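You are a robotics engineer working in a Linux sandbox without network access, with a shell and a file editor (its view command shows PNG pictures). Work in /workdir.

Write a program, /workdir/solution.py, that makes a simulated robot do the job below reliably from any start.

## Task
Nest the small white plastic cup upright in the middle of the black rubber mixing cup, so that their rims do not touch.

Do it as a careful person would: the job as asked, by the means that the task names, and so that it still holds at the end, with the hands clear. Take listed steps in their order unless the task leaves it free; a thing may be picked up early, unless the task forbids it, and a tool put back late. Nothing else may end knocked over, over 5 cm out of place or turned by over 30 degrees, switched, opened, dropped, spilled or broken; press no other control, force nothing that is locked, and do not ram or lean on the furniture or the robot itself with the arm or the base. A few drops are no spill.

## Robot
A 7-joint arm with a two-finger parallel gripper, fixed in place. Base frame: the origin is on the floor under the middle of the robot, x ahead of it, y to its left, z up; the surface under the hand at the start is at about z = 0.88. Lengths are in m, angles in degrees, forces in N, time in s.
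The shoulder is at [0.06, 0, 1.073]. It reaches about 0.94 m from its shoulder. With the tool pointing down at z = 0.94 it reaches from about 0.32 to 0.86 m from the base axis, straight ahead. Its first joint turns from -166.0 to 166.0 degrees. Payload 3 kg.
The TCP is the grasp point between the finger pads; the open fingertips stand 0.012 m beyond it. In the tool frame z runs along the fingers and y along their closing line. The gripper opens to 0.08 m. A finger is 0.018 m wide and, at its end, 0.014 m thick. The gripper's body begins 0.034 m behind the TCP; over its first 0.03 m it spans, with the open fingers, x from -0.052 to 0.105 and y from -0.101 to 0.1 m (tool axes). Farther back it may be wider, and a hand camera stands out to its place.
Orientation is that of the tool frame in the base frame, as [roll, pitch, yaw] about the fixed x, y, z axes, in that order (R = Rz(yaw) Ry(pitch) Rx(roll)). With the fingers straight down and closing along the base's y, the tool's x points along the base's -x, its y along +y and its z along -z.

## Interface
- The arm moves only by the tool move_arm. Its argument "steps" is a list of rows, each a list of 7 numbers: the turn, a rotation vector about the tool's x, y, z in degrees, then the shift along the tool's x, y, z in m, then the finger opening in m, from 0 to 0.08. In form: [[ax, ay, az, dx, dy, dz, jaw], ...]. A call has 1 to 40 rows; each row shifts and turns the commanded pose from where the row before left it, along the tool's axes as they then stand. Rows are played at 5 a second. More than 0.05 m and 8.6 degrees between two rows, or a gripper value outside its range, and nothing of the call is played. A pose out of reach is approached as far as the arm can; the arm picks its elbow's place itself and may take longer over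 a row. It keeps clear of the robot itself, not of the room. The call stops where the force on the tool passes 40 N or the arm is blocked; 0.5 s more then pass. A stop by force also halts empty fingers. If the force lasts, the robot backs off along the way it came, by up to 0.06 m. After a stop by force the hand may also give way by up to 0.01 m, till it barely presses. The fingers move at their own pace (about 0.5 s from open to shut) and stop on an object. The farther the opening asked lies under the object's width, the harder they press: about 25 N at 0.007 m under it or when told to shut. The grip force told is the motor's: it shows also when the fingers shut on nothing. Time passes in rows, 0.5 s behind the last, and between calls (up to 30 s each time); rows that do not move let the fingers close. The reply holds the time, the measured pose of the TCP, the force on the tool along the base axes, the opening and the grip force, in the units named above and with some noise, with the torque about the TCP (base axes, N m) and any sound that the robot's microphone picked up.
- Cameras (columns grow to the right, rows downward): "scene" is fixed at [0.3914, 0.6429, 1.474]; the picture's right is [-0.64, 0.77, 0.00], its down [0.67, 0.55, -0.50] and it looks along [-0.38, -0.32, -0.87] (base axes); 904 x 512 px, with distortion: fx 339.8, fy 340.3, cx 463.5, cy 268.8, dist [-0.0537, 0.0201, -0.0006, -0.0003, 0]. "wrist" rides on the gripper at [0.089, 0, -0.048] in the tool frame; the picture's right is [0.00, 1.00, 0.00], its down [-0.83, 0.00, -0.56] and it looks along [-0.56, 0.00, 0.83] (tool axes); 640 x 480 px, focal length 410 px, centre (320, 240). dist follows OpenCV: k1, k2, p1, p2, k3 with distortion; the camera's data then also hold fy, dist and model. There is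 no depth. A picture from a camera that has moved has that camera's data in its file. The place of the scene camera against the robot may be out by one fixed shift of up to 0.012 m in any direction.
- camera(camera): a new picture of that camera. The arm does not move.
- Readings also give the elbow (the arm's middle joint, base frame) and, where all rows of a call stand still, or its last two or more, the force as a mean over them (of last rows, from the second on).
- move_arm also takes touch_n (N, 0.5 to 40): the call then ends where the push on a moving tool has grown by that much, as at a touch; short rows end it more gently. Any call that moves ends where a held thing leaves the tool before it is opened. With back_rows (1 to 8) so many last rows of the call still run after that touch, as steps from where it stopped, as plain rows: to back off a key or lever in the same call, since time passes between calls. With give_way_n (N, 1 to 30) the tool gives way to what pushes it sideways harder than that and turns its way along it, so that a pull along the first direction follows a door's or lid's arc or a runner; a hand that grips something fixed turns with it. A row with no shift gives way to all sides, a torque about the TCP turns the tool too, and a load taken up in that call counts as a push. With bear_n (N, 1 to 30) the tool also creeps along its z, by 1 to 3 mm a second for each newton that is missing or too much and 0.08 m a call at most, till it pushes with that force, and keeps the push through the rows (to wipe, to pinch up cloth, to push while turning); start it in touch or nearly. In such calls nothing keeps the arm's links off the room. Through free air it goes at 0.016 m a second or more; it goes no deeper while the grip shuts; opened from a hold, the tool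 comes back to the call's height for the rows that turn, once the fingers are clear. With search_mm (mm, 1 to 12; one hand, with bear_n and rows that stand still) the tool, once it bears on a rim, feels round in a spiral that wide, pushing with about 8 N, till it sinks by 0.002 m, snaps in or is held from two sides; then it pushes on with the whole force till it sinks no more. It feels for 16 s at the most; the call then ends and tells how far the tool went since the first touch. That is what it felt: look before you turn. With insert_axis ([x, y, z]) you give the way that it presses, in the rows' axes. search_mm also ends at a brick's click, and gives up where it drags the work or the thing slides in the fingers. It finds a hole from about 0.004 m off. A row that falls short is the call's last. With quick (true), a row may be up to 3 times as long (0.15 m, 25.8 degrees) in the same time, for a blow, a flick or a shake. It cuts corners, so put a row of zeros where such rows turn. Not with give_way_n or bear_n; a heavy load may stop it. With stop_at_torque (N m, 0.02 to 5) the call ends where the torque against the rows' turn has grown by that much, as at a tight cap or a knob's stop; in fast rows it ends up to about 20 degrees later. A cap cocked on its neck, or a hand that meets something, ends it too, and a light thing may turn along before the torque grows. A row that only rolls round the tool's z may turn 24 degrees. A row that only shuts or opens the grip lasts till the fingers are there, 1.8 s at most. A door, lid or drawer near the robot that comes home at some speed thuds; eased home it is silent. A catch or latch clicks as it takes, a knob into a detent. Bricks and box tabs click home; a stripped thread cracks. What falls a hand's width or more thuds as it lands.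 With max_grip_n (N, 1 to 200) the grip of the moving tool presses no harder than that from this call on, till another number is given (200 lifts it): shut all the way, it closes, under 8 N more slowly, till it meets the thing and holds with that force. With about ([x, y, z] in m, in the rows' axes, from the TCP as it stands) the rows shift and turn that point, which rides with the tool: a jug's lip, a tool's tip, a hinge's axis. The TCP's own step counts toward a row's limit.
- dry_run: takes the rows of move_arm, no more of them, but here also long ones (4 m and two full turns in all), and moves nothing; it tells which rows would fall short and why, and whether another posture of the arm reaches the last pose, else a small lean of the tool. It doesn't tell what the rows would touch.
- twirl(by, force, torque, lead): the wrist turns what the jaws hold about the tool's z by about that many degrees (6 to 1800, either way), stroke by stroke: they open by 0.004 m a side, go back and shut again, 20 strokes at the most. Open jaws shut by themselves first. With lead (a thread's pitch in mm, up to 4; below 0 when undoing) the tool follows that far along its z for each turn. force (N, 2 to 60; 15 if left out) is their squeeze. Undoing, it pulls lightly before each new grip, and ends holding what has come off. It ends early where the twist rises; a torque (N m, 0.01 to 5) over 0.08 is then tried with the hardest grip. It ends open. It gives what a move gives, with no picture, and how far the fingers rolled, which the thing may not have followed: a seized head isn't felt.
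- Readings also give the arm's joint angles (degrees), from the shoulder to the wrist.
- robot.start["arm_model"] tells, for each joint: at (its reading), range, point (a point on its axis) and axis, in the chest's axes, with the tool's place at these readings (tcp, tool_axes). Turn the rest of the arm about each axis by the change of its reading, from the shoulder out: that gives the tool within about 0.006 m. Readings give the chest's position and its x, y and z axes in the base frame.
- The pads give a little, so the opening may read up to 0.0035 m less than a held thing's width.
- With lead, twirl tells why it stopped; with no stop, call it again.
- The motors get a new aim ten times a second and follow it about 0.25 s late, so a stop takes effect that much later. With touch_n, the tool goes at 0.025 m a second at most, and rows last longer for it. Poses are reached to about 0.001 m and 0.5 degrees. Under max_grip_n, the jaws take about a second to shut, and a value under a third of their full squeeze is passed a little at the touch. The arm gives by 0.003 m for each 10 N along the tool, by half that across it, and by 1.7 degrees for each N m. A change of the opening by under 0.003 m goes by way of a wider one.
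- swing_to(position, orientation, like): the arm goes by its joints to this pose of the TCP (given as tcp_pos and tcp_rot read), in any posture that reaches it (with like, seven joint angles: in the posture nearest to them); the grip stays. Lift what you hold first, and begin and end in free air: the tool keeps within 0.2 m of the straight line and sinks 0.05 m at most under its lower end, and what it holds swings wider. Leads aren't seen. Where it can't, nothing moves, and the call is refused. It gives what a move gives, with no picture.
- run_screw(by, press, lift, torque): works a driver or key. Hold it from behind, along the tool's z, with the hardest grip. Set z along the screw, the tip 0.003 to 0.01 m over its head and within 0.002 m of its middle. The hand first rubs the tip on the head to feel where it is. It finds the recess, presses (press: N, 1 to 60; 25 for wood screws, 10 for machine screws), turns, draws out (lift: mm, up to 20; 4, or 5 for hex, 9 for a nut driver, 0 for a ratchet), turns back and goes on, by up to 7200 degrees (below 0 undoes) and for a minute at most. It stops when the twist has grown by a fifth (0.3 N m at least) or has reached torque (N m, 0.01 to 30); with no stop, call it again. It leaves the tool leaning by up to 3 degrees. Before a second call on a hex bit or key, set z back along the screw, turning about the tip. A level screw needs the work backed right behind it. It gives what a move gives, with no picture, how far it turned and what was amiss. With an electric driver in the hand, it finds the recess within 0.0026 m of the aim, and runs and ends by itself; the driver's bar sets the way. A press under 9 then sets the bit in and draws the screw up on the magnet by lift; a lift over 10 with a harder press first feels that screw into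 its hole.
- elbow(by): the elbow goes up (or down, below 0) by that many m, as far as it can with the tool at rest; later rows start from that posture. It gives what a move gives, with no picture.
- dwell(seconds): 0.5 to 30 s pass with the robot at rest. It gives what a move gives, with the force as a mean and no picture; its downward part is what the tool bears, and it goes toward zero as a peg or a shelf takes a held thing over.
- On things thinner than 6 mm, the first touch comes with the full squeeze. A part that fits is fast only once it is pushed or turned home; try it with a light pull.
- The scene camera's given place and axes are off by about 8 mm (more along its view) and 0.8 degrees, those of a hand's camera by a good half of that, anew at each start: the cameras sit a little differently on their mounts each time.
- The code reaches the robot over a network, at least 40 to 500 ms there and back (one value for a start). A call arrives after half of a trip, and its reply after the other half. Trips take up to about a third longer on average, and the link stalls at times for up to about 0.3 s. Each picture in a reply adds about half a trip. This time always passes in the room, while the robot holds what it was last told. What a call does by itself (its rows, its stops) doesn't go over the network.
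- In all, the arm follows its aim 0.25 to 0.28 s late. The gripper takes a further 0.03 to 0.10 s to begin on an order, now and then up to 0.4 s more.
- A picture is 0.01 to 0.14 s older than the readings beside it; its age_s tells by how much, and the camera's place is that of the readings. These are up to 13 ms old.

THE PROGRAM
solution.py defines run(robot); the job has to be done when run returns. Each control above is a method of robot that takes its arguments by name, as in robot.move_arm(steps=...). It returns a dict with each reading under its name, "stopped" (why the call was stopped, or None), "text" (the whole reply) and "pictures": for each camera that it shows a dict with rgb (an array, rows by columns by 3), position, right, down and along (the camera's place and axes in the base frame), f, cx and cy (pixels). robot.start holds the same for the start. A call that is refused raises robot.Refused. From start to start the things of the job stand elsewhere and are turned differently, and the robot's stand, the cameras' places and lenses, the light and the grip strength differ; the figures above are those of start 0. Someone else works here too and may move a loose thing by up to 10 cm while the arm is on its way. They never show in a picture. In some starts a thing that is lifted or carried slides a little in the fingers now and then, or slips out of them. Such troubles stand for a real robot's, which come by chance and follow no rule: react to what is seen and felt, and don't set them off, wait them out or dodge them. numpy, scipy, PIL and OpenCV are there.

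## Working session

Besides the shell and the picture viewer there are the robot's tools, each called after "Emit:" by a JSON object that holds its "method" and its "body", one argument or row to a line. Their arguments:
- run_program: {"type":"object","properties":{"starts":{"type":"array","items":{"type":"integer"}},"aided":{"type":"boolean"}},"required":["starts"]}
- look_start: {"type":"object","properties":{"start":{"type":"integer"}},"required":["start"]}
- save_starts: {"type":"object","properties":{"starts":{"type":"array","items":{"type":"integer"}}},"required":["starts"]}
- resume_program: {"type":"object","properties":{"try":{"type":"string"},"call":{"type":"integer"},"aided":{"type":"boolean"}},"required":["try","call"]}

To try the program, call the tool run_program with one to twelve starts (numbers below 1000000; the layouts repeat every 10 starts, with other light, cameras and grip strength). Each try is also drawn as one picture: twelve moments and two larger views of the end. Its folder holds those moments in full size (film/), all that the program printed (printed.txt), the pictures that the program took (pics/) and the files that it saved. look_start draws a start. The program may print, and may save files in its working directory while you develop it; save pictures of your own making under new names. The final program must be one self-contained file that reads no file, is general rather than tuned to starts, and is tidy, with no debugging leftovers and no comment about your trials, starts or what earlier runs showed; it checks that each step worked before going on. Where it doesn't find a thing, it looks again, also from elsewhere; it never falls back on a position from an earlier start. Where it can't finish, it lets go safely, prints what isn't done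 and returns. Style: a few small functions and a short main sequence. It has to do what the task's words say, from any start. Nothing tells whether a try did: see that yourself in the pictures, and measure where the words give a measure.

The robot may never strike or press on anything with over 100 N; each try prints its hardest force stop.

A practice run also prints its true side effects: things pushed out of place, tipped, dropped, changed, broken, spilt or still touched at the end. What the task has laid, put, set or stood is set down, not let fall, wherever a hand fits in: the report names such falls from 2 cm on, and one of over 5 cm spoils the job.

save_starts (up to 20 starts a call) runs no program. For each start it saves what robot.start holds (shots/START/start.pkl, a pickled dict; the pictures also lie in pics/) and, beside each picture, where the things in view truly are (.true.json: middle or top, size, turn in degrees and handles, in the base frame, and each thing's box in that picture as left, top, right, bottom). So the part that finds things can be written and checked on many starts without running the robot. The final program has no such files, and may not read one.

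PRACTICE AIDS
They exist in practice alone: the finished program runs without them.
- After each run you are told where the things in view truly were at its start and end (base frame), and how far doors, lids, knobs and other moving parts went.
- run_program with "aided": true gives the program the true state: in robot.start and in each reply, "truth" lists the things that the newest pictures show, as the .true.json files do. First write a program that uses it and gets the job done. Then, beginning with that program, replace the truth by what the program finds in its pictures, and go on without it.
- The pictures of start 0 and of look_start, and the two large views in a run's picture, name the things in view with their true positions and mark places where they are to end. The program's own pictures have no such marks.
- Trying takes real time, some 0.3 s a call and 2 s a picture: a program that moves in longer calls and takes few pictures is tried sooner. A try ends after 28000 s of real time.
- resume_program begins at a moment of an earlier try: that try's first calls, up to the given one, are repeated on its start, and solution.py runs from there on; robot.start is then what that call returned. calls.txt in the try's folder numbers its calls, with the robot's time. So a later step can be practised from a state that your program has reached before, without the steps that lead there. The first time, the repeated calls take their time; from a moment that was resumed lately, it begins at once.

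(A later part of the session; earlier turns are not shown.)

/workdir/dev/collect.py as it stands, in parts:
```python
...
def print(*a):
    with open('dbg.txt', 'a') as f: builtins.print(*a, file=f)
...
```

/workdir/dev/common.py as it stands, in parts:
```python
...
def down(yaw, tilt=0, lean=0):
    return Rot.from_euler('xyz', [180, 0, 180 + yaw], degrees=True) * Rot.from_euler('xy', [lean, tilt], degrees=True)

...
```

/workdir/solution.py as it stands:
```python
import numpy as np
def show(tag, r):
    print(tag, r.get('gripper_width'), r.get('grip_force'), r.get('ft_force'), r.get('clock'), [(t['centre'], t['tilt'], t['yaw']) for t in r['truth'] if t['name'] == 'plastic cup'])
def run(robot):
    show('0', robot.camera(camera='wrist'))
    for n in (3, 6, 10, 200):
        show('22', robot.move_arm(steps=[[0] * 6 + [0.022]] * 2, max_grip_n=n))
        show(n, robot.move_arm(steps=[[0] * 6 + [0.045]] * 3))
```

View /tmp/a.png

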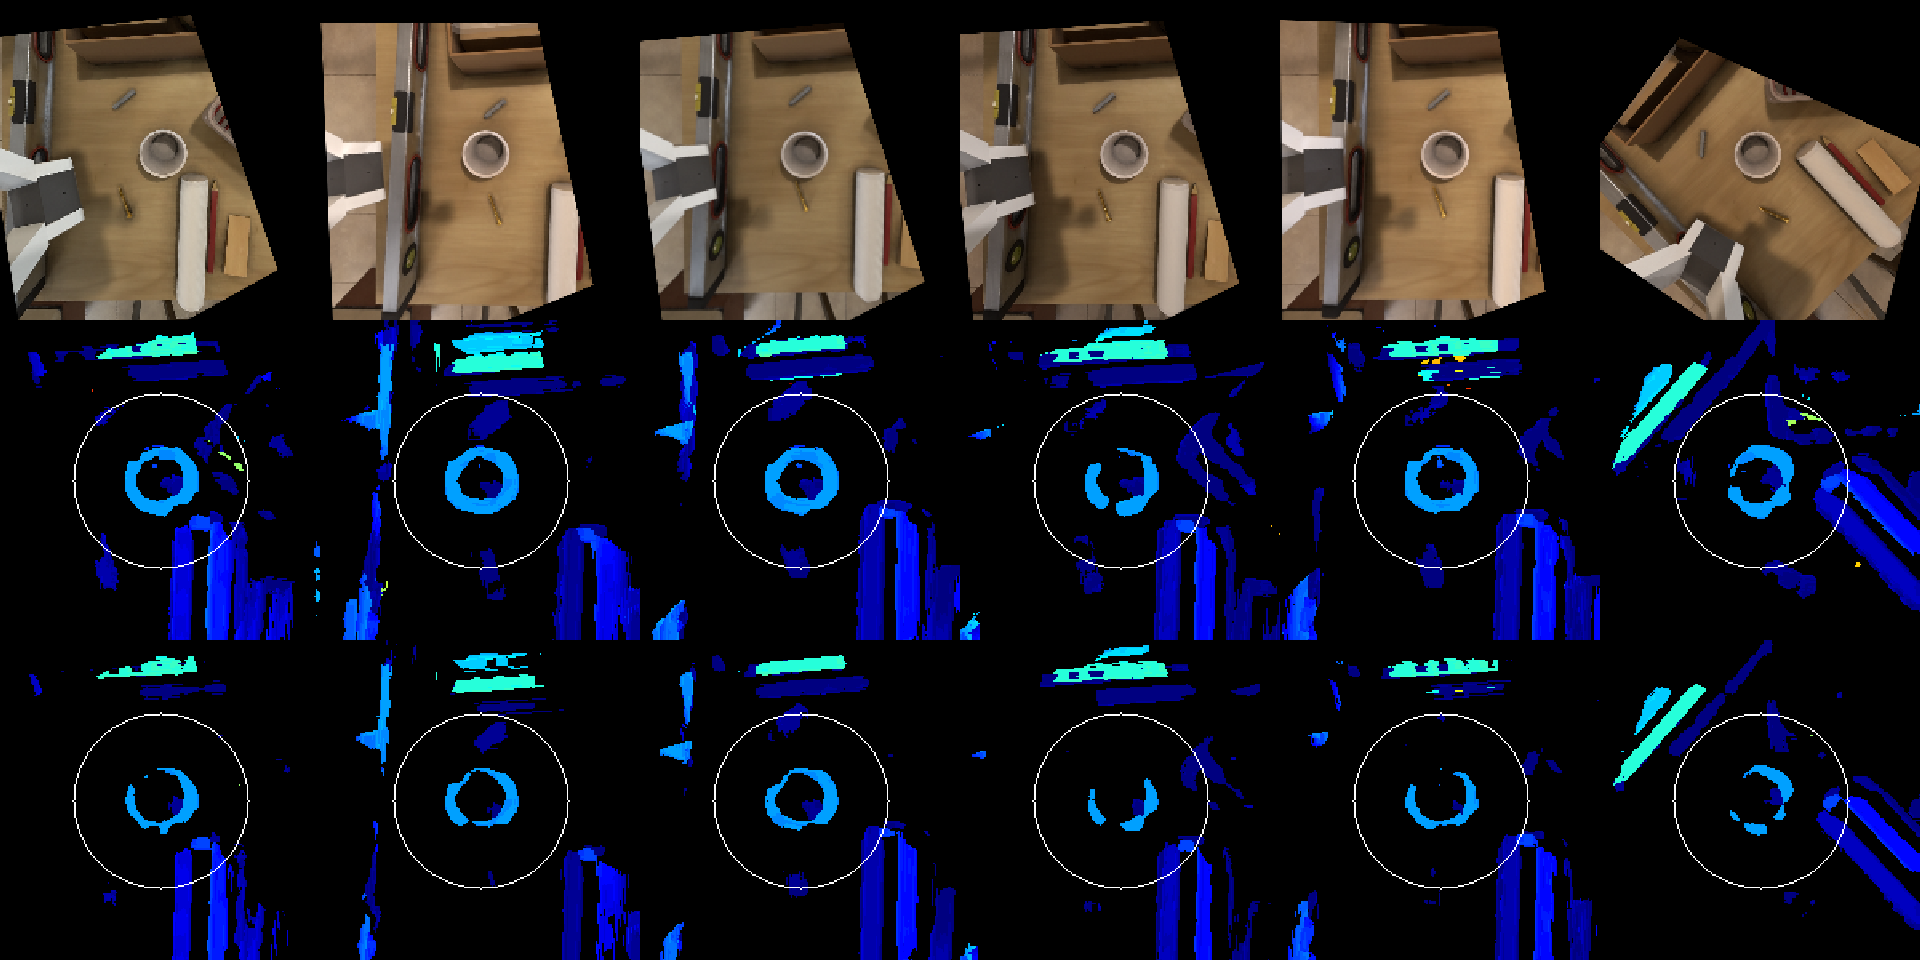

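```bash
cd /workdir && python - <<'E'
import pickle,numpy as np,cv2,json
np.set_printoptions(precision=3,suppress=True)
def ray(s,u,v):
    p=pickle.load(open(f'shots/{s}/start.pkl','rb'))['pictures']['scene']
    K=np.array([[p['f'],0,p['cx']],[0,p['fy'],p['cy']],[0,0,1.]])
    x=cv2.undistortPoints(np.float64([[[u,v]]]),K,np.array(p['dist']))[0,0]
    d=np.array([p['right'],p['down'],p['along']]).T@np.r_[x,1];o=np.array(p['position'])
    return o,d
for s,u,v in((10,382,160),(11,1083-651,225),(13,477,590-369),(17,1097-651,985-738),(18,1778-1302,848-738)):
    o,d=ray(s,u/.72,v/.72);print(s,o,'floor',o-d*o[2]/d[2])
for s in range(20):
    st=pickle.load(open(f'shots/{s}/start.pkl','rb'))
    T0={x['name']:x for f in('scene','wrist') for k in (s%10,s%10+10) for x in json.load(open(f'shots/{k}/pics/000_{f}.true.json'))['things']}
    pol=lambda p:(round(float(np.hypot(p[0]-.06,p[1])),2),round(float(np.degrees(np.arctan2(p[1],p[0]-.06)))))
    print(s,'tcp',pol(st['tcp_pos']),st['tcp_pos'][2],st['tcp_rot'],'W',pol(T0['plastic cup']['centre']),'B',pol(T0['rubber mixing cup']['centre']),'tub',pol(T0['lid']['centre']),st['joint angles'])
E
```

```text
10 [0.216 0.64  1.474] floor [-0.513 -0.248  0.   ]
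11 [0.053 0.639 1.635] floor [-0.369 -0.198  0.   ]
13 [0.224 0.643 1.634] floor [-0.477 -0.246  0.   ]
17 [0.055 0.641 1.635] floor [-0.347 -0.145  0.   ]
18 [0.4   0.648 1.632] floor [-0.58  -0.265  0.   ]
0 tcp (0.48, 53) 1.1892 [180.0, 0.0, 180.0] W (0.73, 74) B (0.63, 16) tub (0.52, 57) [51.8, -14.9, 1.5, 117.5, 0.4, 77.4, 53.2]
1 tcp (0.37, 46) 1.1987 [180.0, 0.0, 180.0] W (0.7, 80) B (0.76, 14) tub (0.52, 57) [41.4, -33.7, 3.5, 132.2, 2.0, 81.4, 44.1]
2 tcp (0.39, 20) 1.2181 [-180.0, 0.0, -180.0] W (0.74, 70) B (0.6, 16) tub (0.55, 53) [15.9, -29.8, 3.2, 126.5, 1.6, 83.3, 18.5]
3 tcp (0.46, 90) 1.2066 [180.0, 0.0, 180.0] W (0.74, 75) B (0.71, 19) tub (0.55, 53) [64.2, -20.7, 21.7, 118.8, 7.6, 80.6, 83.4]
4 tcp (0.38, 29) 1.2147 [180.0, 0.0, 180.0] W (0.72, 76) B (0.62, 12) tub (0.52, 57) [23.8, -32.7, 4.0, 129.2, 2.2, 83.5, 26.9]
5 tcp (0.41, 95) 1.2027 [180.0, 0.0, 180.0] W (0.77, 82) B (0.63, 23) tub (0.57, 60) [66.3, -29.4, 22.4, 126.1, 10.9, 81.6, 84.3]
6 tcp (0.38, 89) 1.2319 [180.0, 0.0, 180.0] W (0.79, 71) B (0.64, 23) tub (0.59, 56) [70.7, -33.8, 13.7, 126.5, 7.6, 86.6, 81.7]
7 tcp (0.34, 24) 1.271 [-180.0, 0.0, 180.0] W (0.71, 82) B (0.71, 9) tub (0.5, 62) [16.8, -36.8, 4.8, 123.7, 2.9, 93.1, 20.8]
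8 tcp (0.42, 96) 1.219 [180.0, 0.0, -180.0] W (0.75, 79) B (0.8, 18) tub (0.54, 65) [42.9, -34.1, 39.7, 120.9, 21.1, 86.8, 76.1]
9 tcp (0.4, 9) 1.2061 [-180.0, 0.0, 180.0] W (0.68, 27) B (0.53, -23) tub (0.5, 8) [6.3, -29.0, 2.3, 127.6, 1.1, 81.4, 8.2]
10 tcp (0.35, 43) 1.1754 [-180.0, 0.0, 180.0] W (0.73, 74) B (0.63, 16) tub (0.52, 57) [44.6, -38.7, -1.5, 139.2, -1.0, 79.5, 43.6]
11 tcp (0.34, 17) 1.21 [180.0, 0.0, 180.0] W (0.7, 80) B (0.76, 14) tub (0.52, 57) [10.9, -39.7, 4.7, 134.6, 3.0, 85.0, 14.2]
12 tcp (0.37, 43) 1.1843 [-180.0, 0.0, 180.0] W (0.74, 70) B (0.6, 16) tub (0.55, 53) [38.6, -33.9, 3.7, 134.5, 2.1, 79.4, 41.3]
13 tcp (0.46, 19) 1.205 [-180.0, 0.0, -180.0] W (0.74, 75) B (0.71, 19) tub (0.55, 53) [18.0, -17.9, 1.2, 118.1, 0.4, 79.8, 19.0]
14 tcp (0.5, 28) 1.2469 [180.0, 0.0, 180.0] W (0.72, 76) B (0.62, 12) tub (0.52, 57) [25.4, -10.6, 2.0, 104.7, 0.4, 85.9, 27.4]
15 tcp (0.44, 58) 1.253 [-180.0, 0.0, 180.0] W (0.77, 82) B (0.63, 23) tub (0.57, 60) [55.5, -20.4, 1.9, 113.4, 0.7, 87.0, 57.3]
16 tcp (0.35, 45) 1.2236 [180.0, 0.0, 180.0] W (0.79, 71) B (0.64, 23) tub (0.59, 56) [37.6, -38.1, 5.3, 131.5, 3.3, 86.4, 41.6]
17 tcp (0.46, 23) 1.2284 [180.0, 0.0, 180.0] W (0.71, 82) B (0.71, 9) tub (0.5, 62) [19.9, -17.6, 2.2, 114.4, 0.7, 83.2, 22.0]
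18 tcp (0.47, 90) 1.2655 [180.0, 0.0, -180.0] W (0.75, 79) B (0.8, 18) tub (0.54, 65) [65.0, -16.0, 20.9, 106.1, 5.6, 88.9, 85.1]
19 tcp (0.46, -29) 1.2584 [180.0, 0.0, 180.0] W (0.68, 27) B (0.53, -23) tub (0.5, 8) [-27.1, -17.8, -1.9, 110.2, -0.6, 87.6, -28.9]
```

```bash
cd /workdir && cat > dev/main.py <<'E'
"""Nest the white plastic cup upright in the middle of the black rubber mixing cup.

Fingers around the white cup would not fit into the black one, so it is held from inside:
the shut fingers dip into it and spread. Both cups are measured by their rims.
"""
from dataclasses import dataclass, field, replace
from itertools import product

import cv2
import numpy as np
from scipy.ndimage import map_coordinates, minimum_filter, uniform_filter
from scipy.optimize import least_squares
from scipy.spatial.transform import Rotation as Rot

UP = np.array([0, 0, 1.0])
SHOULDER = np.array([0.06, 0, 1.073])
CAMERA = np.array([0.089, 0, -0.048])  # the wrist camera in the tool frame
FINGERTIP = 0.012    # beyond the TCP
BENCH = 0.88
TRAVEL = 1.18        # TCP height at which a held cup clears the things on the bench
DIP = 0.016          # how far the fingertips go into the cup
JAW_STEP = 0.0031    # the smallest change of opening that the gripper makes directly
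CENTRED = 0.003      # distance between the rims' middles that counts as done

# Weights of log(R, G, B) under which a cup exceeds its background by 1 or more.
PALE, DARK, BRIGHT = (-4, 0, 4), (-1.8, 0, 0.8), (2, 0, 0)


class Mishap(Exception):
    """A step did not work."""


@dataclass
class Cup:
    name: str
    rim: float       # radii and height; rim and height are refined by measuring
    foot: float
    height: float
    colour: tuple
    tone: tuple      # range of its log(R)
    base: float = BENCH
    top: np.ndarray = None         # middle of the rim, once seen
    neighbours: np.ndarray = None  # points on tall things around it
    blocked: list = field(default_factory=list)  # spins at which the hand met something


# ---- Geometry

def ring(count):
    angles = np.linspace(0, 2 * np.pi, count, endpoint=False)
    return np.c_[np.cos(angles), np.sin(angles), np.zeros(count)]


def polar(place):
    x, y, z = place - SHOULDER
    return np.hypot(x, y), np.degrees(np.arctan2(y, x))


def heading(bearing):
    """Axes that point outward, to the right and down."""
    return Rot.from_euler('ZX', [bearing, 180], degrees=True)


def attitude(place, spin, pitch=0, lean=0):
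    """Tool down, leaning outward; spin 90, 180, 270 puts its camera right, inward, left."""
    return heading(polar(place)[1]) * Rot.from_euler('YZY', [lean, spin, pitch], degrees=True)


def stretch(position, rotation):
    """Distance from shoulder to wrist; the arm is straight at 0.719."""
    axis, outward = rotation.apply(UP), (position - SHOULDER) * (1, 1, 0)
    offset = outward - axis * (outward @ axis)
    return np.linalg.norm(position - 0.207 * axis - 0.088 * offset / np.linalg.norm(offset) - SHOULDER)


def within_reach(position, rotation, limit=0.70):
    inward = heading(polar(position)[1]).apply([-0.002, 0, 0])
    while stretch(position, rotation) > limit:
        position = position + inward
    return position


def path(start, goal, step):
    """Turns and shifts in tool axes that go round the base from one pose to another."""
    ends = []
    for position, rotation in (start, goal):
        radius, bearing = polar(position)
        lean, roll, spin = (heading(bearing).inv() * rotation).as_euler('YXZ', degrees=True)
        ends.append([radius, bearing, position[2], lean, roll, (spin + 45) % 360 - 45])
    for count in range(2, 1000):
        way = np.linspace(*ends, count)
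        axes = Rot.concatenate([heading(bearing) for bearing in way[:, 1]])
        positions = SHOULDER * (1, 1, 0) + axes.apply(way[:, [0, 1, 2]] * (1, 0, -1))
        rotations = axes * Rot.from_euler('YXZ', way[:, 3:], degrees=True)
        turns = (rotations[:-1].inv() * rotations[1:]).as_rotvec(degrees=True)
        shifts = rotations[:-1].inv().apply(np.diff(positions, axis=0))
        if np.linalg.norm(turns, axis=1).max() < 8.3 and np.linalg.norm(shifts, axis=1).max() < step:
            return np.c_[turns, shifts].tolist()


def viewpoint(target, rotation, distance, angle=27):
    """TCP position from which the wrist camera sees the target, that many degrees off the tool's axis."""
    sight = Rot.from_euler('y', -angle, degrees=True).apply(UP)
    return within_reach(target - rotation.apply(CAMERA + sight * distance), rotation)


def grip_point(top, rotation):
    """TCP position that has the fingertips inside a cup whose rim is there."""
    return top - UP * DIP - rotation.apply(UP) * FINGERTIP


# ---- The robot

class Arm:
    def __init__(self, robot):
        self.robot, self.state = robot, robot.start
        self.jaw = 0.0
        self.mount = np.zeros(6)  # the wrist camera's shift and turn from its stated place
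        self.origin = None        # while a cup is held: the pose at which it was taken

    @property
    def pose(self):
        return np.array(self.state['tcp_pos']), Rot.from_euler('xyz', self.state['tcp_rot'], degrees=True)

    def move(self, position, rotation, step=0.04, **guard):
        """Move, and tell whether the tool got there."""
        rows = [row + [self.jaw] for row in path(self.pose, (position, rotation), step) + [[0] * 6] * 2]
        for first in range(0, len(rows), 40):
            self.state = self.robot.move_arm(steps=rows[first:first + 40], **guard)
            if self.state['stopped']:
                return False
        return np.linalg.norm(self.pose[0] - position) < 0.008

    def go(self, position, rotation, step=0.04, **guard):
        if not self.move(within_reach(position, rotation, 0.708), rotation, step, **guard):
            raise Mishap(f"the hand did not get to {position.round(3)}: {self.state['stopped']}")
        if self.origin:
            self.spread()

    def rise(self):
        """Straight up out of a cup, then to the travelling height."""
        for height, step in ((BENCH + 0.15, 0.012), (TRAVEL, 0.025)):
            position, rotation = self.pose
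            if position[2] < height - 0.01:
                self.go(within_reach(np.r_[position[:2], height], rotation, 0.708 - step / 3), rotation, step)

    def set_jaw(self, *openings):
        self.jaw = float(openings[-1])
        self.state = self.robot.move_arm(steps=[[0] * 6 + [float(opening)] for opening in openings])

    def spread(self):
        """Open the fingers until they press lightly on the cup's wall."""
        while self.jaw - self.state['gripper_width'] < 0.002:
            if self.jaw > 0.04:
                self.origin = None
                raise Mishap('there is no cup on the fingers')
            self.set_jaw(self.jaw + JAW_STEP)

    def release(self):
        self.set_jaw(*np.arange(self.jaw - JAW_STEP, JAW_STEP, -JAW_STEP), 0)
        self.origin = None

    def look(self, camera='wrist'):
        data = self.robot.camera(camera=camera)['pictures'][camera]
        if camera == 'scene':
            return Picture(data, np.zeros(6))
        position, rotation = self.pose
        picture = Picture(data, self.mount)
        own = position + rotation.apply(np.r_[ring(8) * (0.015, 0.028, 0) + UP * 0.018, ring(8) * (0.02, 0.055, 0) - UP * 0.015])
        if self.origin:
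            top = position + rotation.apply(UP) * FINGERTIP + UP * DIP
            own = np.r_[own, top + ring(24) * 0.043, top + ring(24) * 0.033 - UP * 0.075]
        picture.hide(own)
        return picture


# ---- Seeing

class Picture:
    def __init__(self, data, mount):
        self.data, self.mount, self.eye = data, mount, np.array(data['position'])
        self.log = np.log(cv2.GaussianBlur(data['rgb'].astype(np.float32), (0, 0), 0.9) + 8)

    def project(self, points, mount=None):
        data, mount = self.data, self.mount if mount is None else mount
        axes = np.array([data['right'], data['down'], data['along']])
        local = ((points - self.eye) @ axes.T - mount[:3]) @ Rot.from_rotvec(mount[3:]).as_matrix().T
        flat = local[..., :2] / np.maximum(local[..., 2:], 0.001)
        square = np.minimum((flat ** 2).sum(-1, keepdims=True), 3)
        k1, k2 = data.get('dist', (0, 0))[:2]
        return flat * (1 + k1 * square + k2 * square ** 2) * data['f'] + (data['cx'], data['cy'])

    def hide(self, points):
        cv2.fillConvexPoly(self.log, cv2.convexHull(self.project(points).astype(np.int32)), [np.nan] * 3)

    def sample(self, colour, pixels):
        """Weighted colour at these pixels; NaN where nothing is seen."""
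        return map_coordinates(self.log @ np.float32(colour), [pixels[..., 1], pixels[..., 0]], order=1, cval=np.nan)


def rim_shows(cup, picture, top, spokes):
    """In which directions the rim, and not the foot, makes the cup's outline."""
    normals = spokes - UP * (cup.rim - cup.foot) / cup.height
    return ((picture.eye - top - spokes * cup.rim) * normals).sum(-1) < 0


def spot(cup, picture, near=SHOULDER, within=1.0, least=0.5):
    """The place of the rim at which the cup's outline fits the picture best, or None."""
    steps = np.arange(-within, within, 0.004)
    x, y = np.meshgrid(near[0] + steps, near[1] + steps)
    tops = np.c_[x.ravel(), y.ravel(), np.full(x.size, cup.base + cup.height)]
    framed = (abs(picture.project(tops) / picture.log.shape[1::-1] - 0.5) < 0.55).all(1)
    reachable = abs(np.linalg.norm((tops - SHOULDER)[:, :2], axis=1) - 0.63) < 0.32
    tops, spokes = tops[framed & reachable, None], ring(24)
    outline = np.where(rim_shows(cup, picture, tops, spokes)[..., None],
                       spokes * cup.rim, spokes * cup.foot - UP * cup.height)
    inside, outside = (picture.project(tops + outline * (scale, scale, 1)) for scale in (0.82, 1.2))
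    inner = picture.sample(cup.colour, inside)
    count = np.maximum(np.isfinite(inner).sum(1), 1)
    inner = np.minimum(inner, (np.nansum(inner, 1) / count)[:, None])
    contrast = np.clip(inner - picture.sample(cup.colour, outside), -1, 1)
    tone = np.nansum(picture.sample((1, 0, 0), inside), 1) / count
    score = np.nansum(contrast, 1) / np.maximum(np.isfinite(contrast).sum(1), 14)
    score *= (tone > cup.tone[0]) & (tone < cup.tone[1])
    if score.max(initial=0) < least:
        return None
    alike = (score > score.max() - 0.01) & (np.linalg.norm(tops[:, 0] - tops[score.argmax()], axis=1) < 0.02)
    return tops[alike, 0].mean(0)


def rim_edges(cup, picture, values, reach):
    """Pixels of the rim's outer edge within reach of where it is expected, with their directions."""
    spokes = ring(90)
    circle = picture.project(values[:3] + spokes * values[3], values[4:])
    normals = (np.roll(circle, 1, 0) - np.roll(circle, -1, 0))[:, ::-1] * (1, -1)
    normals /= np.linalg.norm(normals, axis=1, keepdims=True)
    offsets = np.arange(-reach - 1.5, reach + 1.6, 0.25)
    profile = picture.sample(cup.colour, circle[:, None] + normals[:, None] * offsets[:, None])
    fall = profile[:, :-12] - profile[:, 12:]
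    shows = rim_shows(cup, picture, values[:3], spokes) & np.isfinite(fall).all(1)
    found = shows & (fall.max(1) > 0.25)
    pixels = circle[found] + normals[found] * offsets[fall[found].argmax(1) + 6, None]
    return spokes[found], pixels, normals[found], shows.sum()


def fit_rim(cup, pictures, top, spread):
    """Fit the rim's middle and radius and the camera's mount, each as free as spread says.

    Returns these ten values and the share of the rim that agrees with them in the worst picture.
    """
    prior = values = np.r_[top, cup.rim, pictures[0].mount]

    def misses(v):
        return [((picture.project(v[:3] + spokes * v[3], v[4:]) - pixels) * normals).sum(1)
                for picture, (spokes, pixels, normals, _) in zip(pictures, edges)]

    def residuals(steps):
        miss = np.concatenate(misses(prior + steps * spread))
        return np.r_[np.sign(miss) * np.sqrt(np.log1p((6 * miss / reach) ** 2)) * reach / 6, steps]

    for reach in (20, 10, 5, 4):
        edges = [rim_edges(cup, picture, values, reach) for picture in pictures]
        values = prior + least_squares(residuals, (values - prior) / spread).x * spread
    return values, min((abs(miss) < 2).sum() / max(edge[3], 15) for miss, edge in zip(misses(values), edges))


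def tall_things(cup, pictures):
    """Points around the cup and above it, at which the pictures agree on a clear pattern."""
    steps = np.arange(-0.2, 0.2, 0.002)
    x, y = np.meshgrid(cup.top[0] + steps, cup.top[1] + steps)
    heights, agreement = np.arange(BENCH, BENCH + 0.23, 0.005), []
    for z in heights:
        level = np.dstack([x, y, np.full_like(x, z)])
        views = np.array([picture.sample((0.5, 0.5, 0), picture.project(level)) for picture in pictures])
        seen = minimum_filter(np.isfinite(views).all(0), 5)
        views = np.nan_to_num(views)
        detail = (views - uniform_filter(views, (1, 5, 5))) * seen
        own = uniform_filter((detail ** 2).sum(0), 7)
        shared = (uniform_filter(detail.sum(0) ** 2, 7) - own) / (len(pictures) - 1)
        agreement.append(shared / (own + 0.0005))
    z = heights[np.argmax(agreement, 0)]
    apart = np.hypot(x - cup.top[0], y - cup.top[1]) > 0.07
    return np.dstack([x, y, z])[(np.max(agreement, 0) > 0.7) & (z > cup.top[2]) & apart]


def survey(arm, cup):
    """Measure a cup and its surroundings from two sides, which also calibrates the camera.

    Returns the pictures, or None if they do not all show the cup in one place.
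    """
    pictures = []
    for spin, distance, back, aside in ((90, 0.36, 0, 0), (90, 0.27, 0, 0), (270, 0.27, 0, 0),
                                        (270, 0.38, 0, 0.035), (270, 0.38, 0.06, 0), (270, 0.38, 0, -0.035)):
        rotation = attitude(cup.top, spin, pitch=20, lean=12)
        shift = heading(polar(cup.top)[1]).apply([-back, aside, 0])
        arm.go(viewpoint(cup.top, rotation, distance) + shift, rotation)
        pictures.append(arm.look())
        top = spot(cup, pictures[-1], cup.top, 0.15, least=0.65)
        if top is None:
            return None
        cup.top = top
    values, share = fit_rim(cup, pictures, cup.top, np.r_[0.02, 0.02, 0.002, 0.001, [0.005] * 3, [0.008] * 3])
    if share < 0.6 or abs(values[3] - cup.rim) > 0.004 or abs(values[2] - cup.top[2]) > 0.01:
        return None
    cup.top, cup.height, cup.rim, arm.mount[:] = values[:3], values[2] - cup.base, values[3], values[4:]
    cup.neighbours = tall_things(cup, pictures[-3:])
    return pictures


def search(arm, cup):
    """Pictures to look for a cup in: where it was last, then the whole bench from several places."""
    places = [SHOULDER + heading(bearing).apply([0.68, 0, 0.12]) for bearing in (80, 50, 20, -10, -40)]
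    if cup.top is None:
        yield arm.look('scene')
    for place in places if cup.top is None else [cup.top] + places:
        rotation = attitude(place, 270, pitch=20, lean=12)
        arm.go(viewpoint(place, rotation, 0.4), rotation)
        yield arm.look()
        yield arm.look('scene')


def locate(arm, cup):
    for picture in search(arm, cup):
        top = spot(cup, picture)
        if top is not None:
            cup.top = top
            pictures = survey(arm, cup)
            if pictures:
                return pictures
    raise Mishap(f'found no upright {cup.name}')


def measure(cup, pictures, near, within, least=0.5):
    """The middle of the rim as the calibrated wrist camera shows it, or None."""
    top = spot(cup, pictures[0], near, within, least)
    return None if top is None else fit_rim(cup, pictures, top, np.r_[0.02, 0.02, [1e-6] * 8])[0][:3]


def stayed(arm, cup):
    """Look whether the cup is still in its place, and note the new one if it is seen elsewhere."""
    top = measure(cup, [arm.look()], cup.top, 0.15)
    if top is not None and np.linalg.norm(top - cup.top) < 0.007:
        return True
    cup.top = cup.top if top is None else top
    return False


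def inside(small, big, pictures):
    """The small cup as it stands in the big one, or None if it is not there."""
    nested = replace(small, colour=BRIGHT, base=big.base + 0.004, neighbours=big.neighbours, blocked=big.blocked)
    nested.top = measure(nested, pictures[1:], big.top, 0.025, least=0.7)
    return None if nested.top is None else nested


# ---- Handling

def best_hold(cup, pitch):
    """Cost, spin and rotation of the hold that reaches the cup and keeps farthest from its neighbours."""
    options = []
    for spin, lean in product(range(0, 271, 15), (0, 4, 8, 12, 16)):
        rotation = attitude(cup.top, spin, pitch, lean)
        position = grip_point(np.r_[cup.top[:2], BENCH + 0.068], rotation)
        x, y, z = ((cup.neighbours - position) @ rotation.as_matrix()).T
        gaps = np.max([abs(y) - 0.102, -0.052 - x, x - 0.11, z + 0.034], axis=0)
        gap = np.sort(np.r_[gaps, [0.04] * 9])[8]
        cost = 20 * (0.04 - gap) + 200 * max(0.012 - gap, 0) + 0.1 * lean + 0.001 * (270 - spin)
        cost += 3 * sum(abs(spin - other) < 40 for other in cup.blocked)
        cost += 2000 * max(stretch(position + UP * 0.06, rotation) - 0.708, 0)
        options.append((cost, spin, rotation))
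    return min(options, key=lambda option: option[0])


def come_down(arm, cup, spin, goal, rotation, heights):
    """Feel down toward the goal, looking at each height; tell whether the cup has stayed."""
    for height in heights:
        if not arm.move(within_reach(goal + UP * height, rotation, 0.708), rotation, 0.005, touch_n=3):
            cup.blocked.append(spin)
            return False
        if not stayed(arm, cup):
            return False
    return True


def pick_up(arm, cup, pitch):
    _, spin, rotation = best_hold(cup, pitch)
    goal = grip_point(cup.top, rotation)
    arm.go(within_reach(np.r_[goal[:2], TRAVEL], rotation), rotation)
    if not come_down(arm, cup, spin, goal, rotation, (0.05, 0.028)):
        raise Mishap(f'the {cup.name} has moved, or something is in the way')
    if not arm.move(goal, rotation, 0.004, touch_n=3):
        cup.blocked.append(spin)
        raise Mishap(f'the fingers did not get into the {cup.name}')
    arm.set_jaw(*np.arange(0.004, 0.025, 0.004))
    arm.spread()
    arm.origin = arm.pose


def set_down(arm, goal, rotation):
    """Lower the held cup until it stands, let go and take the hand away."""
    arm.go(goal + UP * 0.012, rotation, 0.004, touch_n=3)
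    if arm.move(goal - UP * 0.012, rotation, 0.0015, touch_n=2):
        raise Mishap('the cup met nothing to stand on')
    arm.release()
    arm.rise()


def put_in(arm, small, big, pitch):
    """Carry the held cup to the big one, following that if it is moved, and stand it in the middle."""
    for _ in range(4):
        _, spin, rotation = best_hold(big, pitch)
        goal = grip_point(np.r_[big.top[:2], big.base + 0.004 + small.height], rotation)
        if np.linalg.norm(arm.pose[0] - goal) < 0.02:
            return set_down(arm, goal, rotation)
        arm.rise()
        arm.go(viewpoint(big.top, rotation, 0.33, angle=14), rotation, 0.03)
        if stayed(arm, big) and come_down(arm, big, spin, goal, rotation, (0.11, 0.085, 0.065)):
            return set_down(arm, goal, rotation)
        arm.rise()
    raise Mishap(f'could not get into the {big.name}')


def let_go(arm):
    """Put a held cup back where it was taken, and clear the hand."""
    if arm.origin:
        position, rotation = arm.origin
        arm.rise()
        arm.go(within_reach(np.r_[position[:2], TRAVEL], rotation), rotation, 0.03)
        arm.go(position + UP * 0.07, rotation, 0.005, touch_n=3)
        set_down(arm, position, rotation)
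    arm.release()
    arm.rise()


def run(robot):
    arm = Arm(robot)
    small = Cup('white cup', rim=0.037, foot=0.026, height=0.066, colour=PALE, tone=(4.1, 6))
    big = Cup('black cup', rim=0.061, foot=0.039, height=0.079, colour=DARK, tone=(0, 4.45))
    for rounds_left in range(7, -1, -1):
        try:
            nested = inside(small, big, locate(arm, big))
            offset = np.linalg.norm((nested.top - big.top)[:2]) if nested else np.inf
            if offset < CENTRED:
                return print(f'Done: the cups are nested, {offset * 1000:.1f} mm off centre.')
            if not rounds_left:
                break
            if not nested:
                locate(arm, small)
            pitch = min((-10, -16, 0), key=lambda p: best_hold(nested or small, p)[0] + best_hold(big, p)[0] + 0.03 * abs(p + 10))
            pick_up(arm, nested or small, pitch)
            put_in(arm, small, big, pitch)
        except Mishap as mishap:
            print(f'Trouble: {mishap}.')
            let_go(arm)
    print('Not done: the white cup does not stand in the middle of the black one.')
E
cat > dev/shim.py <<'E'


# ======== development shim ========
import pickle as _pk, time as _time
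_run = run
_LOG = []
def _dbg(*a):
    with open('dbg.txt', 'a') as f: print(*a, file=f)
def _r(v, n=4):
    return None if v is None else np.round(v, n).tolist()
class _Spy:
    def __init__(s, robot): s.r = robot; s.start = robot.start; s.Refused = robot.Refused; s.last = robot.start; s.n = 0; s.T = None
    def truth(s, r):
        T = [(t['name'][0], t['centre'], t['tilt'], t['yaw']) for t in r.get('truth', []) if t['name'] in ('plastic cup', 'rubber mixing cup')]
        if T and T != s.T: _dbg('   TRUE', T); s.T = T
    def move_arm(s, **k):
        s.n += 1; r = s.last = s.r.move_arm(**k)
        if not np.any(np.array(k['steps'])[:, :6]): _dbg(s.n, 'jaw', round(k['steps'][-1][6], 4), r['gripper_width'], r['stopped'])
        return r
    def camera(s, **k):
        s.n += 1; r = s.r.camera(**k); _LOG.append((s.n, {k: v for k, v in r.items()}, s.last)); s.truth(r); return r
def _wrap(name, show):
    f = globals()[name]
    def g(*a, **k):
        v = f(*a, **k); _dbg(_spy.n, name, show(v, *a)); return v
    globals()[name] = g
_wrap('spot', lambda v, c, *a: (c.name, _r(v)))
_wrap('fit_rim', lambda v, c, p, *a: (c.name, len(p), _r(v[0][:4]), _r(v[0][4:] * 1e3, 1), round(v[1], 2)))
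_wrap('best_hold', lambda v, c, p: (c.name, p, round(v[0], 2), v[1], _r(v[2].apply(UP), 2)))
_wrap('tall_things', lambda v, *a: len(v))
_move = Arm.move
def _m(s, p, R, step=0.04, **g):
    v = _move(s, p, R, step, **g); st = s.state
    _dbg(_spy.n, 'move', _r(p), 'err', _r((s.pose[0] - p) * 1e3, 1), round(np.degrees((s.pose[1].inv() * R).magnitude()), 1), 'j4', st['joint angles'][3], 'j7', st['joint angles'][6], 'w', st['gripper_width'], 't', st['clock'], (st['stopped'] or '')[:60])
    return v
Arm.move = _m
def run(robot):
    global _spy
    _spy = _Spy(robot)
    try: _run(_spy)
    finally: _pk.dump(_LOG, open('log.pkl', 'wb'))
E
cat dev/main.py dev/shim.py > solution.py; cat > dev/t0.py <<'E'
import sys,pickle; sys.path.insert(0,'dev')
from main import *
np.set_printoptions(precision=4,suppress=True,linewidth=200)
L=pickle.load(open('runs/007_start4/log.pkl','rb'))
class R:
    start=None
    def camera(s,camera): return s.r
rob=R();a=Arm(rob);big = Cup('black cup', rim=0.061, foot=0.039, height=0.079, colour=DARK, tone=(0, 4.45))
P=[];ims=[]
for t,r,m in L:
    if 'wrist' not in r['pictures']: continue
    rob.r=r;a.state=m;a.origin=(1,) if t in('held','over','in') else None;p=a.look()
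    if t=='B': P.append(p)
    if t in('hover','over','in','N'): ims.append(np.where(np.isnan(p.log),r['pictures']['wrist']['rgb']//2+np.uint8([0,100,0]),r['pictures']['wrist']['rgb'])[...,::-1])
top=spot(big,P[0]);print(top,fit_rim(big,P,top,np.r_[0.02, 0.02, 0.002, 0.001, [0.005] * 3, [0.008] * 3]))
p0=np.array([.3449,.385,1.1892]);R0=Rot.from_euler('xyz',[180,0,180],degrees=True)
R1=attitude(top,90,20,12);p1=viewpoint(top,R1,.36)
p,Q=p0,R0
for row in path((p0,R0),(p1,R1),.04): p=p+Q.apply(row[3:]);Q=Q*Rot.from_rotvec(row[:3],degrees=True)
print(p,p1,(Q.inv()*R1).magnitude())
cv2.imwrite('/tmp/a.png',cv2.resize(np.hstack(ims[:5]),None,fx=.6,fy=.6))
E
python dev/t0.py
```

```text
[0.662  0.1288 0.959 ] (array([ 0.6652,  0.1273,  0.9581,  0.0614, -0.0025,  0.0009, -0.0002,  0.0014, -0.0035, -0.0064]), np.float64(0.9666666666666667))
[0.5998 0.1393 1.2346] [0.5998 0.1393 1.2346] 3.2114412422141e-16
```

View /tmp/a.png

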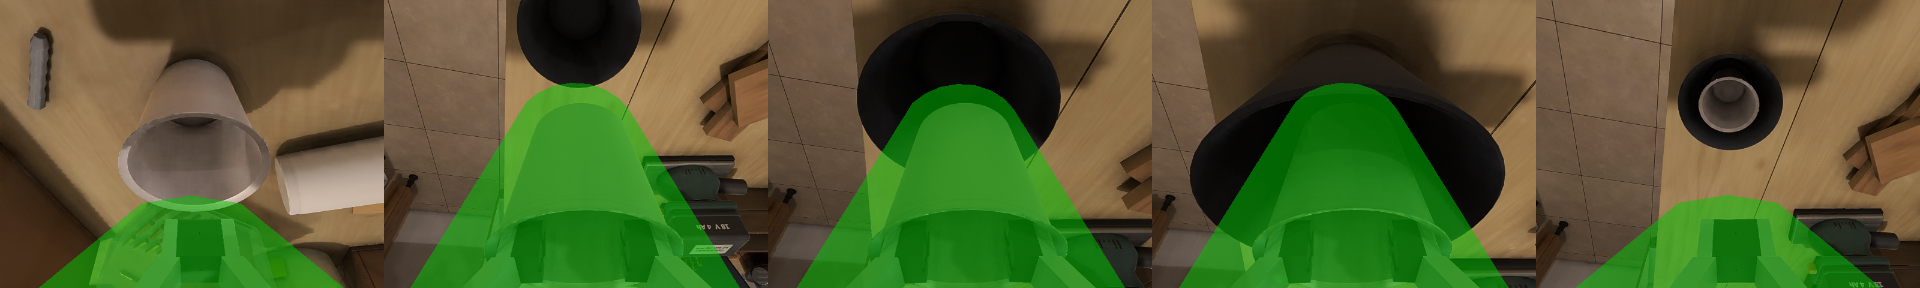

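Emit:
{"method": "run_program", "body": {
  "starts": [0,3],
  "aided": true
}}

```text
start 0: the program ran to its end; ended at 122 s after 64 calls; force stops 0; side effects: none; picture: runs/013_start0/film.png
truly, at the start (base frame, m): plastic cup middle [0.265, 0.7, 0.914], turned -90.0 degrees; rubber mixing cup middle [0.66, 0.176, 0.92], turned 81.0 degrees; lid middle [0.342, 0.44, 1.08], turned -90.0 degrees; hand wipe tub middle [0.342, 0.44, 0.982], turned -90.0 degrees; cover cap bag middle [0.202, 0.389, 0.974]; fittings carton middle [0.265, 0.37, 0.929], turned -94.0 degrees; shelf pin bag middle [0.325, 0.292, 0.901]; hinge pack middle [0.197, 0.375, 0.921], turned -94.0 degrees; wall plug box middle [0.42, 0.646, 1.026], turned -140.0 degrees; plastic packer middle [0.49, 0.41, 0.883], turned -75.0 degrees; wall plug middle [0.417, 0.568, 0.887], turned 131.0 degrees; wall plug middle [0.429, 0.579, 0.887], turned 124.0 degrees; wall plug tub middle [0.43, 0.635, 0.942], turned -50.0 degrees; wall plug middle [0.444, 0.59, 0.887], turned -50.0 degrees; wall plug middle [0.456, 0.601, 0.887], turned 123.0 degrees; hanger screw middle [0.55, 0.51, 0.884], turned 10.0 degrees
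truly, at the end (base frame, m): plastic cup middle [0.661, 0.176, 0.918], turned -103.0 degrees; rubber mixing cup middle [0.66, 0.176, 0.92], turned 81.0 degrees; lid middle [0.342, 0.44, 1.08], turned -90.0 degrees; board offcut middle [0.69, 0.41, 0.925], turned -50.0 degrees; board offcut middle [0.69, 0.41, 0.907], turned -6.0 degrees; board offcut middle [0.69, 0.41, 0.889], turned -22.0 degrees
truly, parts that move: sander switch slides from 0 (shut) to 14 (open) mm: 0 at the start, 0 to 0 on the way, 0 at the end
Done: the cups are nested, 0.7 mm off centre.

start 3: the program ran to its end; ended at 367 s after 168 calls; force stops 0; side effects: none; picture: runs/013_start3/film.png
truly, at the start (base frame, m): plastic cup middle [0.253, 0.713, 0.914], turned 166.0 degrees; rubber mixing cup middle [0.734, 0.229, 0.92], turned 63.0 degrees; cover cap bag middle [0.252, 0.389, 0.974]; spirit level middle [0.095, 0.62, 0.914], turned -87.0 degrees; hinge pack middle [0.247, 0.375, 0.921], turned -94.0 degrees; lid middle [0.392, 0.44, 1.08], turned -90.0 degrees; wall plug middle [0.24, 0.61, 0.885], turned -40.0 degrees; fittings carton middle [0.315, 0.37, 0.929], turned -94.0 degrees; hand wipe tub middle [0.392, 0.44, 0.982], turned -90.0 degrees
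truly, at the end (base frame, m): plastic cup middle [0.734, 0.229, 0.918], turned -102.0 degrees; rubber mixing cup middle [0.734, 0.229, 0.92], turned 63.0 degrees; board offcut middle [0.74, 0.41, 0.925], turned -50.0 degrees; lid middle [0.392, 0.44, 1.08], turned -90.0 degrees; board offcut middle [0.74, 0.41, 0.907], turned -6.0 degrees; board offcut middle [0.74, 0.41, 0.889], turned -22.0 degrees; sander battery middle [0.977, 0.401, 1.023], turned -78.0 degrees; sander switch middle [0.984, 0.334, 0.985], slid to 0.0 (shut 0.0, open 0.014); plastic packer middle [0.54, 0.41, 0.883], turned -75.0 degrees; sander battery release key middle [0.964, 0.462, 1.023], turned to -0.0 degrees (shut 0.0, open 12.0)
truly, parts that move: sander battery release key turns from 0 (shut) to 12 (open) degrees: -0 at the start, -0 to -0 on the way, -0 at the end; sander switch slides from 0 (shut) to 14 (open) mm: 0 at the start, 0 to 0 on the way, 0 at the end; drill driver chuck turns from 0 (shut) to 360 (open) degrees: -0 at the start, -0 to -0 on the way, -0 at the end
Trouble: the white cup has moved, or something is in the way.
Trouble: the white cup has moved, or something is in the way.
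Trouble: the white cup has moved, or something is in the way.
Done: the cups are nested, 0.6 mm off centre.
```

```bash
cd /workdir && sed 's/np.float64//g; s/, /,/g' runs/013_start0/dbg.txt | grep -v "spot" | cut -c1-170; echo; sed 's/np.float64//g; s/, /,/g' runs/013_start3/dbg.txt | grep -B3 -A3 -E "stopped|None\)" | cut -c1-190 | head -70
```

```text
   TRUE [('p',[0.265,0.7,0.914],0,-90.0),('r',[0.66,0.176,0.92],0,81.0)]
2 move [0.5891,0.1889,1.2346] err [-0.0,-0.9,-0.0] 0.3 j4 105.1 j7 -72.2 w 0.0 t 5.5 
4 move [0.6186,0.1919,1.1472] err [0.0,0.4,-0.0] 0.3 j4 110.2 j7 -68.8 w 0.0 t 7.4 
6 move [0.6383,0.1249,1.1472] err [-0.7,1.0,-0.1] 0.2 j4 110.0 j7 68.8 w 0.0 t 13.3 
8 move [0.6089,0.1112,1.254] err [0.1,-0.7,0.3] 0.2 j4 101.5 j7 72.9 w 0.0 t 15.2 
10 move [0.5408,0.1282,1.254] err [-0.9,-0.1,-0.4] 0.4 j4 114.4 j7 77.9 w 0.0 t 16.9 
12 move [0.583,0.1797,1.254] err [-0.6,1.3,-0.5] 0.1 j4 105.3 j7 80.0 w 0.0 t 18.5 
13 fit_rim ('black cup',6,[0.6598,0.1771,0.9586,0.0617],[4.5,8.8,3.1,1.1,-2.7,1.7],(1.0))
13 tall_things 100
15 move [0.2273,0.6642,1.2216] err [-0.1,-2.5,2.4] 0.2 j4 77.1 j7 -74.4 w 0.0 t 28.1 
17 move [0.2199,0.6705,1.1342] err [-0.5,0.6,0.2] 0.2 j4 87.4 j7 -68.2 w 0.0 t 30.0 
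19 move [0.2857,0.6493,1.1342] err [0.6,0.2,0.3] 0.4 j4 88.2 j7 72.0 w 0.0 t 35.9 
21 move [0.3,0.6194,1.241] err [-0.3,-0.4,-0.4] 0.2 j4 78.7 j7 74.9 w 0.0 t 37.7 
23 move [0.2491,0.575,1.241] err [0.3,-0.1,0.6] 0.3 j4 95.1 j7 75.7 w 0.0 t 39.4 
25 move [0.2361,0.6465,1.241] err [-0.4,-0.0,-0.8] 0.4 j4 79.6 j7 80.8 w 0.0 t 41.1 
26 fit_rim ('white cup',6,[0.2648,0.701,0.9459,0.0373],[4.6,9.7,2.1,-0.7,-2.1,0.9],(0.98))
26 tall_things 1317
26 best_hold ('white cup',-10,(0.0),270,[0.17,-0.05,-0.98])
26 best_hold ('black cup',-10,(0.6),225,[0.15,-0.08,-0.98])
26 best_hold ('white cup',-16,(0.0),270,[0.26,-0.08,-0.96])
26 best_hold ('black cup',-16,(1.29),225,[0.24,-0.13,-0.96])
26 best_hold ('white cup',0,(0.0),270,[0.0,-0.0,-1.0])
26 best_hold ('black cup',0,(0.44),270,[0.0,-0.0,-1.0])
26 best_hold ('white cup',-10,(0.0),270,[0.17,-0.05,-0.98])
27 move [0.2578,0.6843,1.18] err [-0.4,-0.3,0.6] 0.4 j4 54.2 j7 93.3 w 0.0 t 43.9 
28 move [0.2628,0.7016,0.9917] err [1.8,0.2,-0.3] 0.5 j4 75.0 j7 96.1 w 0.0 t 52.5 
29 fit_rim ('white cup',1,[0.2654,0.7011,0.9459,0.0373],[4.6,9.7,2.1,-0.7,-2.1,0.9],(1.0))
30 move [0.2628,0.7016,0.9697] err [-0.2,0.9,-0.5] 0.3 j4 77.2 j7 97.3 w 0.0 t 54.8 
31 fit_rim ('white cup',1,[0.2656,0.701,0.9459,0.0373],[4.6,9.7,2.1,-0.7,-2.1,0.9],(1.0))
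32 move [0.2628,0.7016,0.9417] err [-0.0,-0.9,0.8] 0.2 j4 79.1 j7 97.8 w 0.0 t 57.5 
33 jaw 0.024 0.0244 None
34 jaw 0.0271 0.0268 None
35 jaw 0.0302 0.027 None
35 best_hold ('black cup',-10,(0.6),225,[0.15,-0.08,-0.98])
36 move [0.2631,0.7012,1.03] err [-0.4,0.0,-0.2] 0.0 j4 72.6 j7 95.9 w 0.0274 t 64.5 
37 move [0.2577,0.6839,1.18] err [0.2,-1.2,-0.6] 0.0 j4 55.3 j7 92.9 w 0.0277 t 67.0 
38 move [0.6262,0.1953,1.2283] err [0.5,1.2,-0.6] 0.3 j4 93.7 j7 50.6 w 0.0279 t 72.6 
   TRUE [('p',[0.629,0.195,1.2],1,-102.0),('r',[0.66,0.176,0.92],0,81.0)]
39 fit_rim ('black cup',1,[0.6596,0.1771,0.9586,0.0617],[4.6,9.7,2.1,-0.7,-2.1,0.9],(1.0))
40 move [0.658,0.1781,1.0557] err [1.5,-1.1,-0.8] 0.2 j4 109.3 j7 48.4 w 0.028 t 81.1 
   TRUE [('p',[0.662,0.176,1.027],1,-102.0),('r',[0.66,0.176,0.92],0,81.0)]
41 fit_rim ('black cup',1,[0.6596,0.1771,0.9586,0.0617],[4.6,9.7,2.1,-0.7,-2.1,0.9],(0.86))
42 move [0.658,0.1781,1.0307] err [0.9,0.2,0.3] 0.4 j4 111.6 j7 48.6 w 0.028 t 83.4 
   TRUE [('p',[0.661,0.177,1.003],1,-102.0),('r',[0.66,0.176,0.92],0,81.0)]
43 fit_rim ('black cup',1,[0.6596,0.1769,0.9586,0.0617],[4.6,9.7,2.1,-0.7,-2.1,0.9],(0.61))
44 move [0.658,0.1781,1.0107] err [-0.3,0.0,-0.4] 0.1 j4 112.7 j7 48.7 w 0.028 t 85.7 
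   TRUE [('p',[0.66,0.177,0.983],1,-102.0),('r',[0.66,0.176,0.92],0,81.0)]
45 fit_rim ('black cup',1,[0.6594,0.1772,0.9586,0.0617],[4.6,9.7,2.1,-0.7,-2.1,0.9],(0.49))
46 move [0.658,0.1781,0.9577] err [-0.3,-0.1,0.6] 0.1 j4 115.2 j7 48.5 w 0.0281 t 89.8 
47 move [0.658,0.1781,0.9337] err [0.3,-0.9,12.7] 0.4 j4 115.3 j7 47.8 w 0.0281 t 92.5 stopped in row 10: the force on the tool changed by as much 
48 jaw 0.0 0.0 None
49 move [0.6583,0.1772,1.03] err [-0.5,0.3,0.5] 0.0 j4 111.3 j7 48.4 w 0.0 t 97.3 
50 move [0.6578,0.1775,1.18] err [-0.1,-0.1,-0.3] 0.0 j4 95.9 j7 47.5 w 0.0 t 99.6 
51 move [0.6009,0.1404,1.2731] err [0.3,0.2,0.8] 0.4 j4 99.9 j7 77.4 w 0.0 t 102.0 
   TRUE [('p',[0.661,0.176,0.918],0,-103.0),('r',[0.66,0.176,0.92],0,81.0)]
53 move [0.5968,0.1822,1.2343] err [-0.3,-0.2,-0.4] 0.3 j4 104.1 j7 -72.8 w 0.0 t 108.1 
55 move [0.6116,0.1971,1.1469] err [0.3,0.2,-1.0] 0.3 j4 111.2 j7 -68.1 w 0.0 t 110.0 
57 move [0.6307,0.1325,1.1469] err [-0.6,-0.7,0.0] 0.4 j4 111.1 j7 68.4 w 0.0 t 115.8 
59 move [0.616,0.104,1.2537] err [-0.5,0.2,0.1] 0.2 j4 100.3 j7 72.6 w 0.0 t 117.7 
61 move [0.5476,0.1221,1.2537] err [0.8,0.9,-0.1] 0.2 j4 113.2 j7 76.9 w 0.0 t 119.4 
63 move [0.5948,0.1721,1.2537] err [-0.5,0.3,-0.4] 0.2 j4 103.7 j7 79.2 w 0.0 t 121.1 
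64 fit_rim ('black cup',6,[0.6597,0.1771,0.9589,0.0618],[4.8,9.0,2.1,1.4,-1.5,-0.2],(0.94))
64 tall_things 108
64 fit_rim ('white cup',5,[0.6605,0.1772,0.9499,0.0373],[4.8,9.0,2.1,1.4,-1.5,-0.2],(1.0))

13 spot ('black cup',[0.7417,0.2299,0.959])
13 fit_rim ('black cup',6,[0.7353,0.2298,0.958,0.061],[-6.8,-3.0,-6.8,2.2,-3.5,13.0],(1.0))
13 tall_things 39
13 spot ('white cup',None)
14 spot ('white cup',[0.2573,0.7107,0.946])
15 move [0.2192,0.6605,1.2216] err [0.9,1.2,2.7] 0.2 j4 77.4 j7 -74.6 w 0.0001 t 31.9 
16 spot ('white cup',[0.2553,0.7138,0.946])
--
47 spot ('black cup',[0.7346,0.2282,0.958])
47 fit_rim ('black cup',6,[0.7352,0.2297,0.9586,0.0612],[-6.7,-2.3,-8.5,1.2,-3.3,10.8],(1.0))
47 tall_things 73
47 spot ('white cup',None)
48 move [0.2185,0.5946,1.2599] err [1.1,1.0,0.1] 0.3 j4 89.2 j7 77.6 w 0.0001 t 98.1 
49 spot ('white cup',[0.214,0.662,0.9455])
50 move [0.178,0.6102,1.2211] err [0.4,-0.6,0.3] 0.1 j4 94.2 j7 -73.3 w 0.0001 t 104.6 
--
80 fit_rim ('black cup',1,[0.7334,0.2302,0.9586,0.0612],[-6.5,-1.7,-11.5,0.1,-1.8,9.1],(0.36))
81 move [0.7333,0.2306,0.957] err [-0.3,-0.4,-0.1] 0.2 j4 92.7 j7 49.1 w 0.0282 t 180.4 
82 jaw 0.0333 0.029 None
83 move [0.7333,0.2306,0.933] err [0.5,-0.1,14.0] 0.2 j4 92.8 j7 49.2 w 0.029 t 188.8 stopped in row 9: the force on the tool changed by as much a
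84 jaw 0.0 0.0 None
85 move [0.7336,0.2306,1.03] err [-0.3,-0.4,0.1] 0.0 j4 88.4 j7 47.9 w 0.0 t 194.8 
86 move [0.7333,0.2302,1.18] err [-0.8,-0.7,0.1] 0.0 j4 69.6 j7 46.0 w 0.0 t 197.2 
--
149 jaw 0.0302 0.0275 None
149 best_hold ('black cup',-10,(0.56),240,[0.13,-0.11,-0.98])
150 move [0.7335,0.231,0.957] err [0.2,0.0,-0.3] 0.1 j4 90.4 j7 65.2 w 0.0275 t 331.3 
151 move [0.7335,0.231,0.933] err [-0.0,0.0,12.6] 0.1 j4 90.8 j7 65.3 w 0.0276 t 334.1 stopped in row 10: the force on the tool changed by as much 
152 jaw 0.0 0.0 None
153 move [0.7337,0.2312,1.03] err [-1.1,-0.5,-0.5] 0.0 j4 85.8 j7 64.0 w 0.0 t 339.9 
154 move [0.7326,0.2307,1.18] err [-0.8,1.6,1.1] 0.1 j4 65.2 j7 61.7 w 0.0 t 342.5 
```

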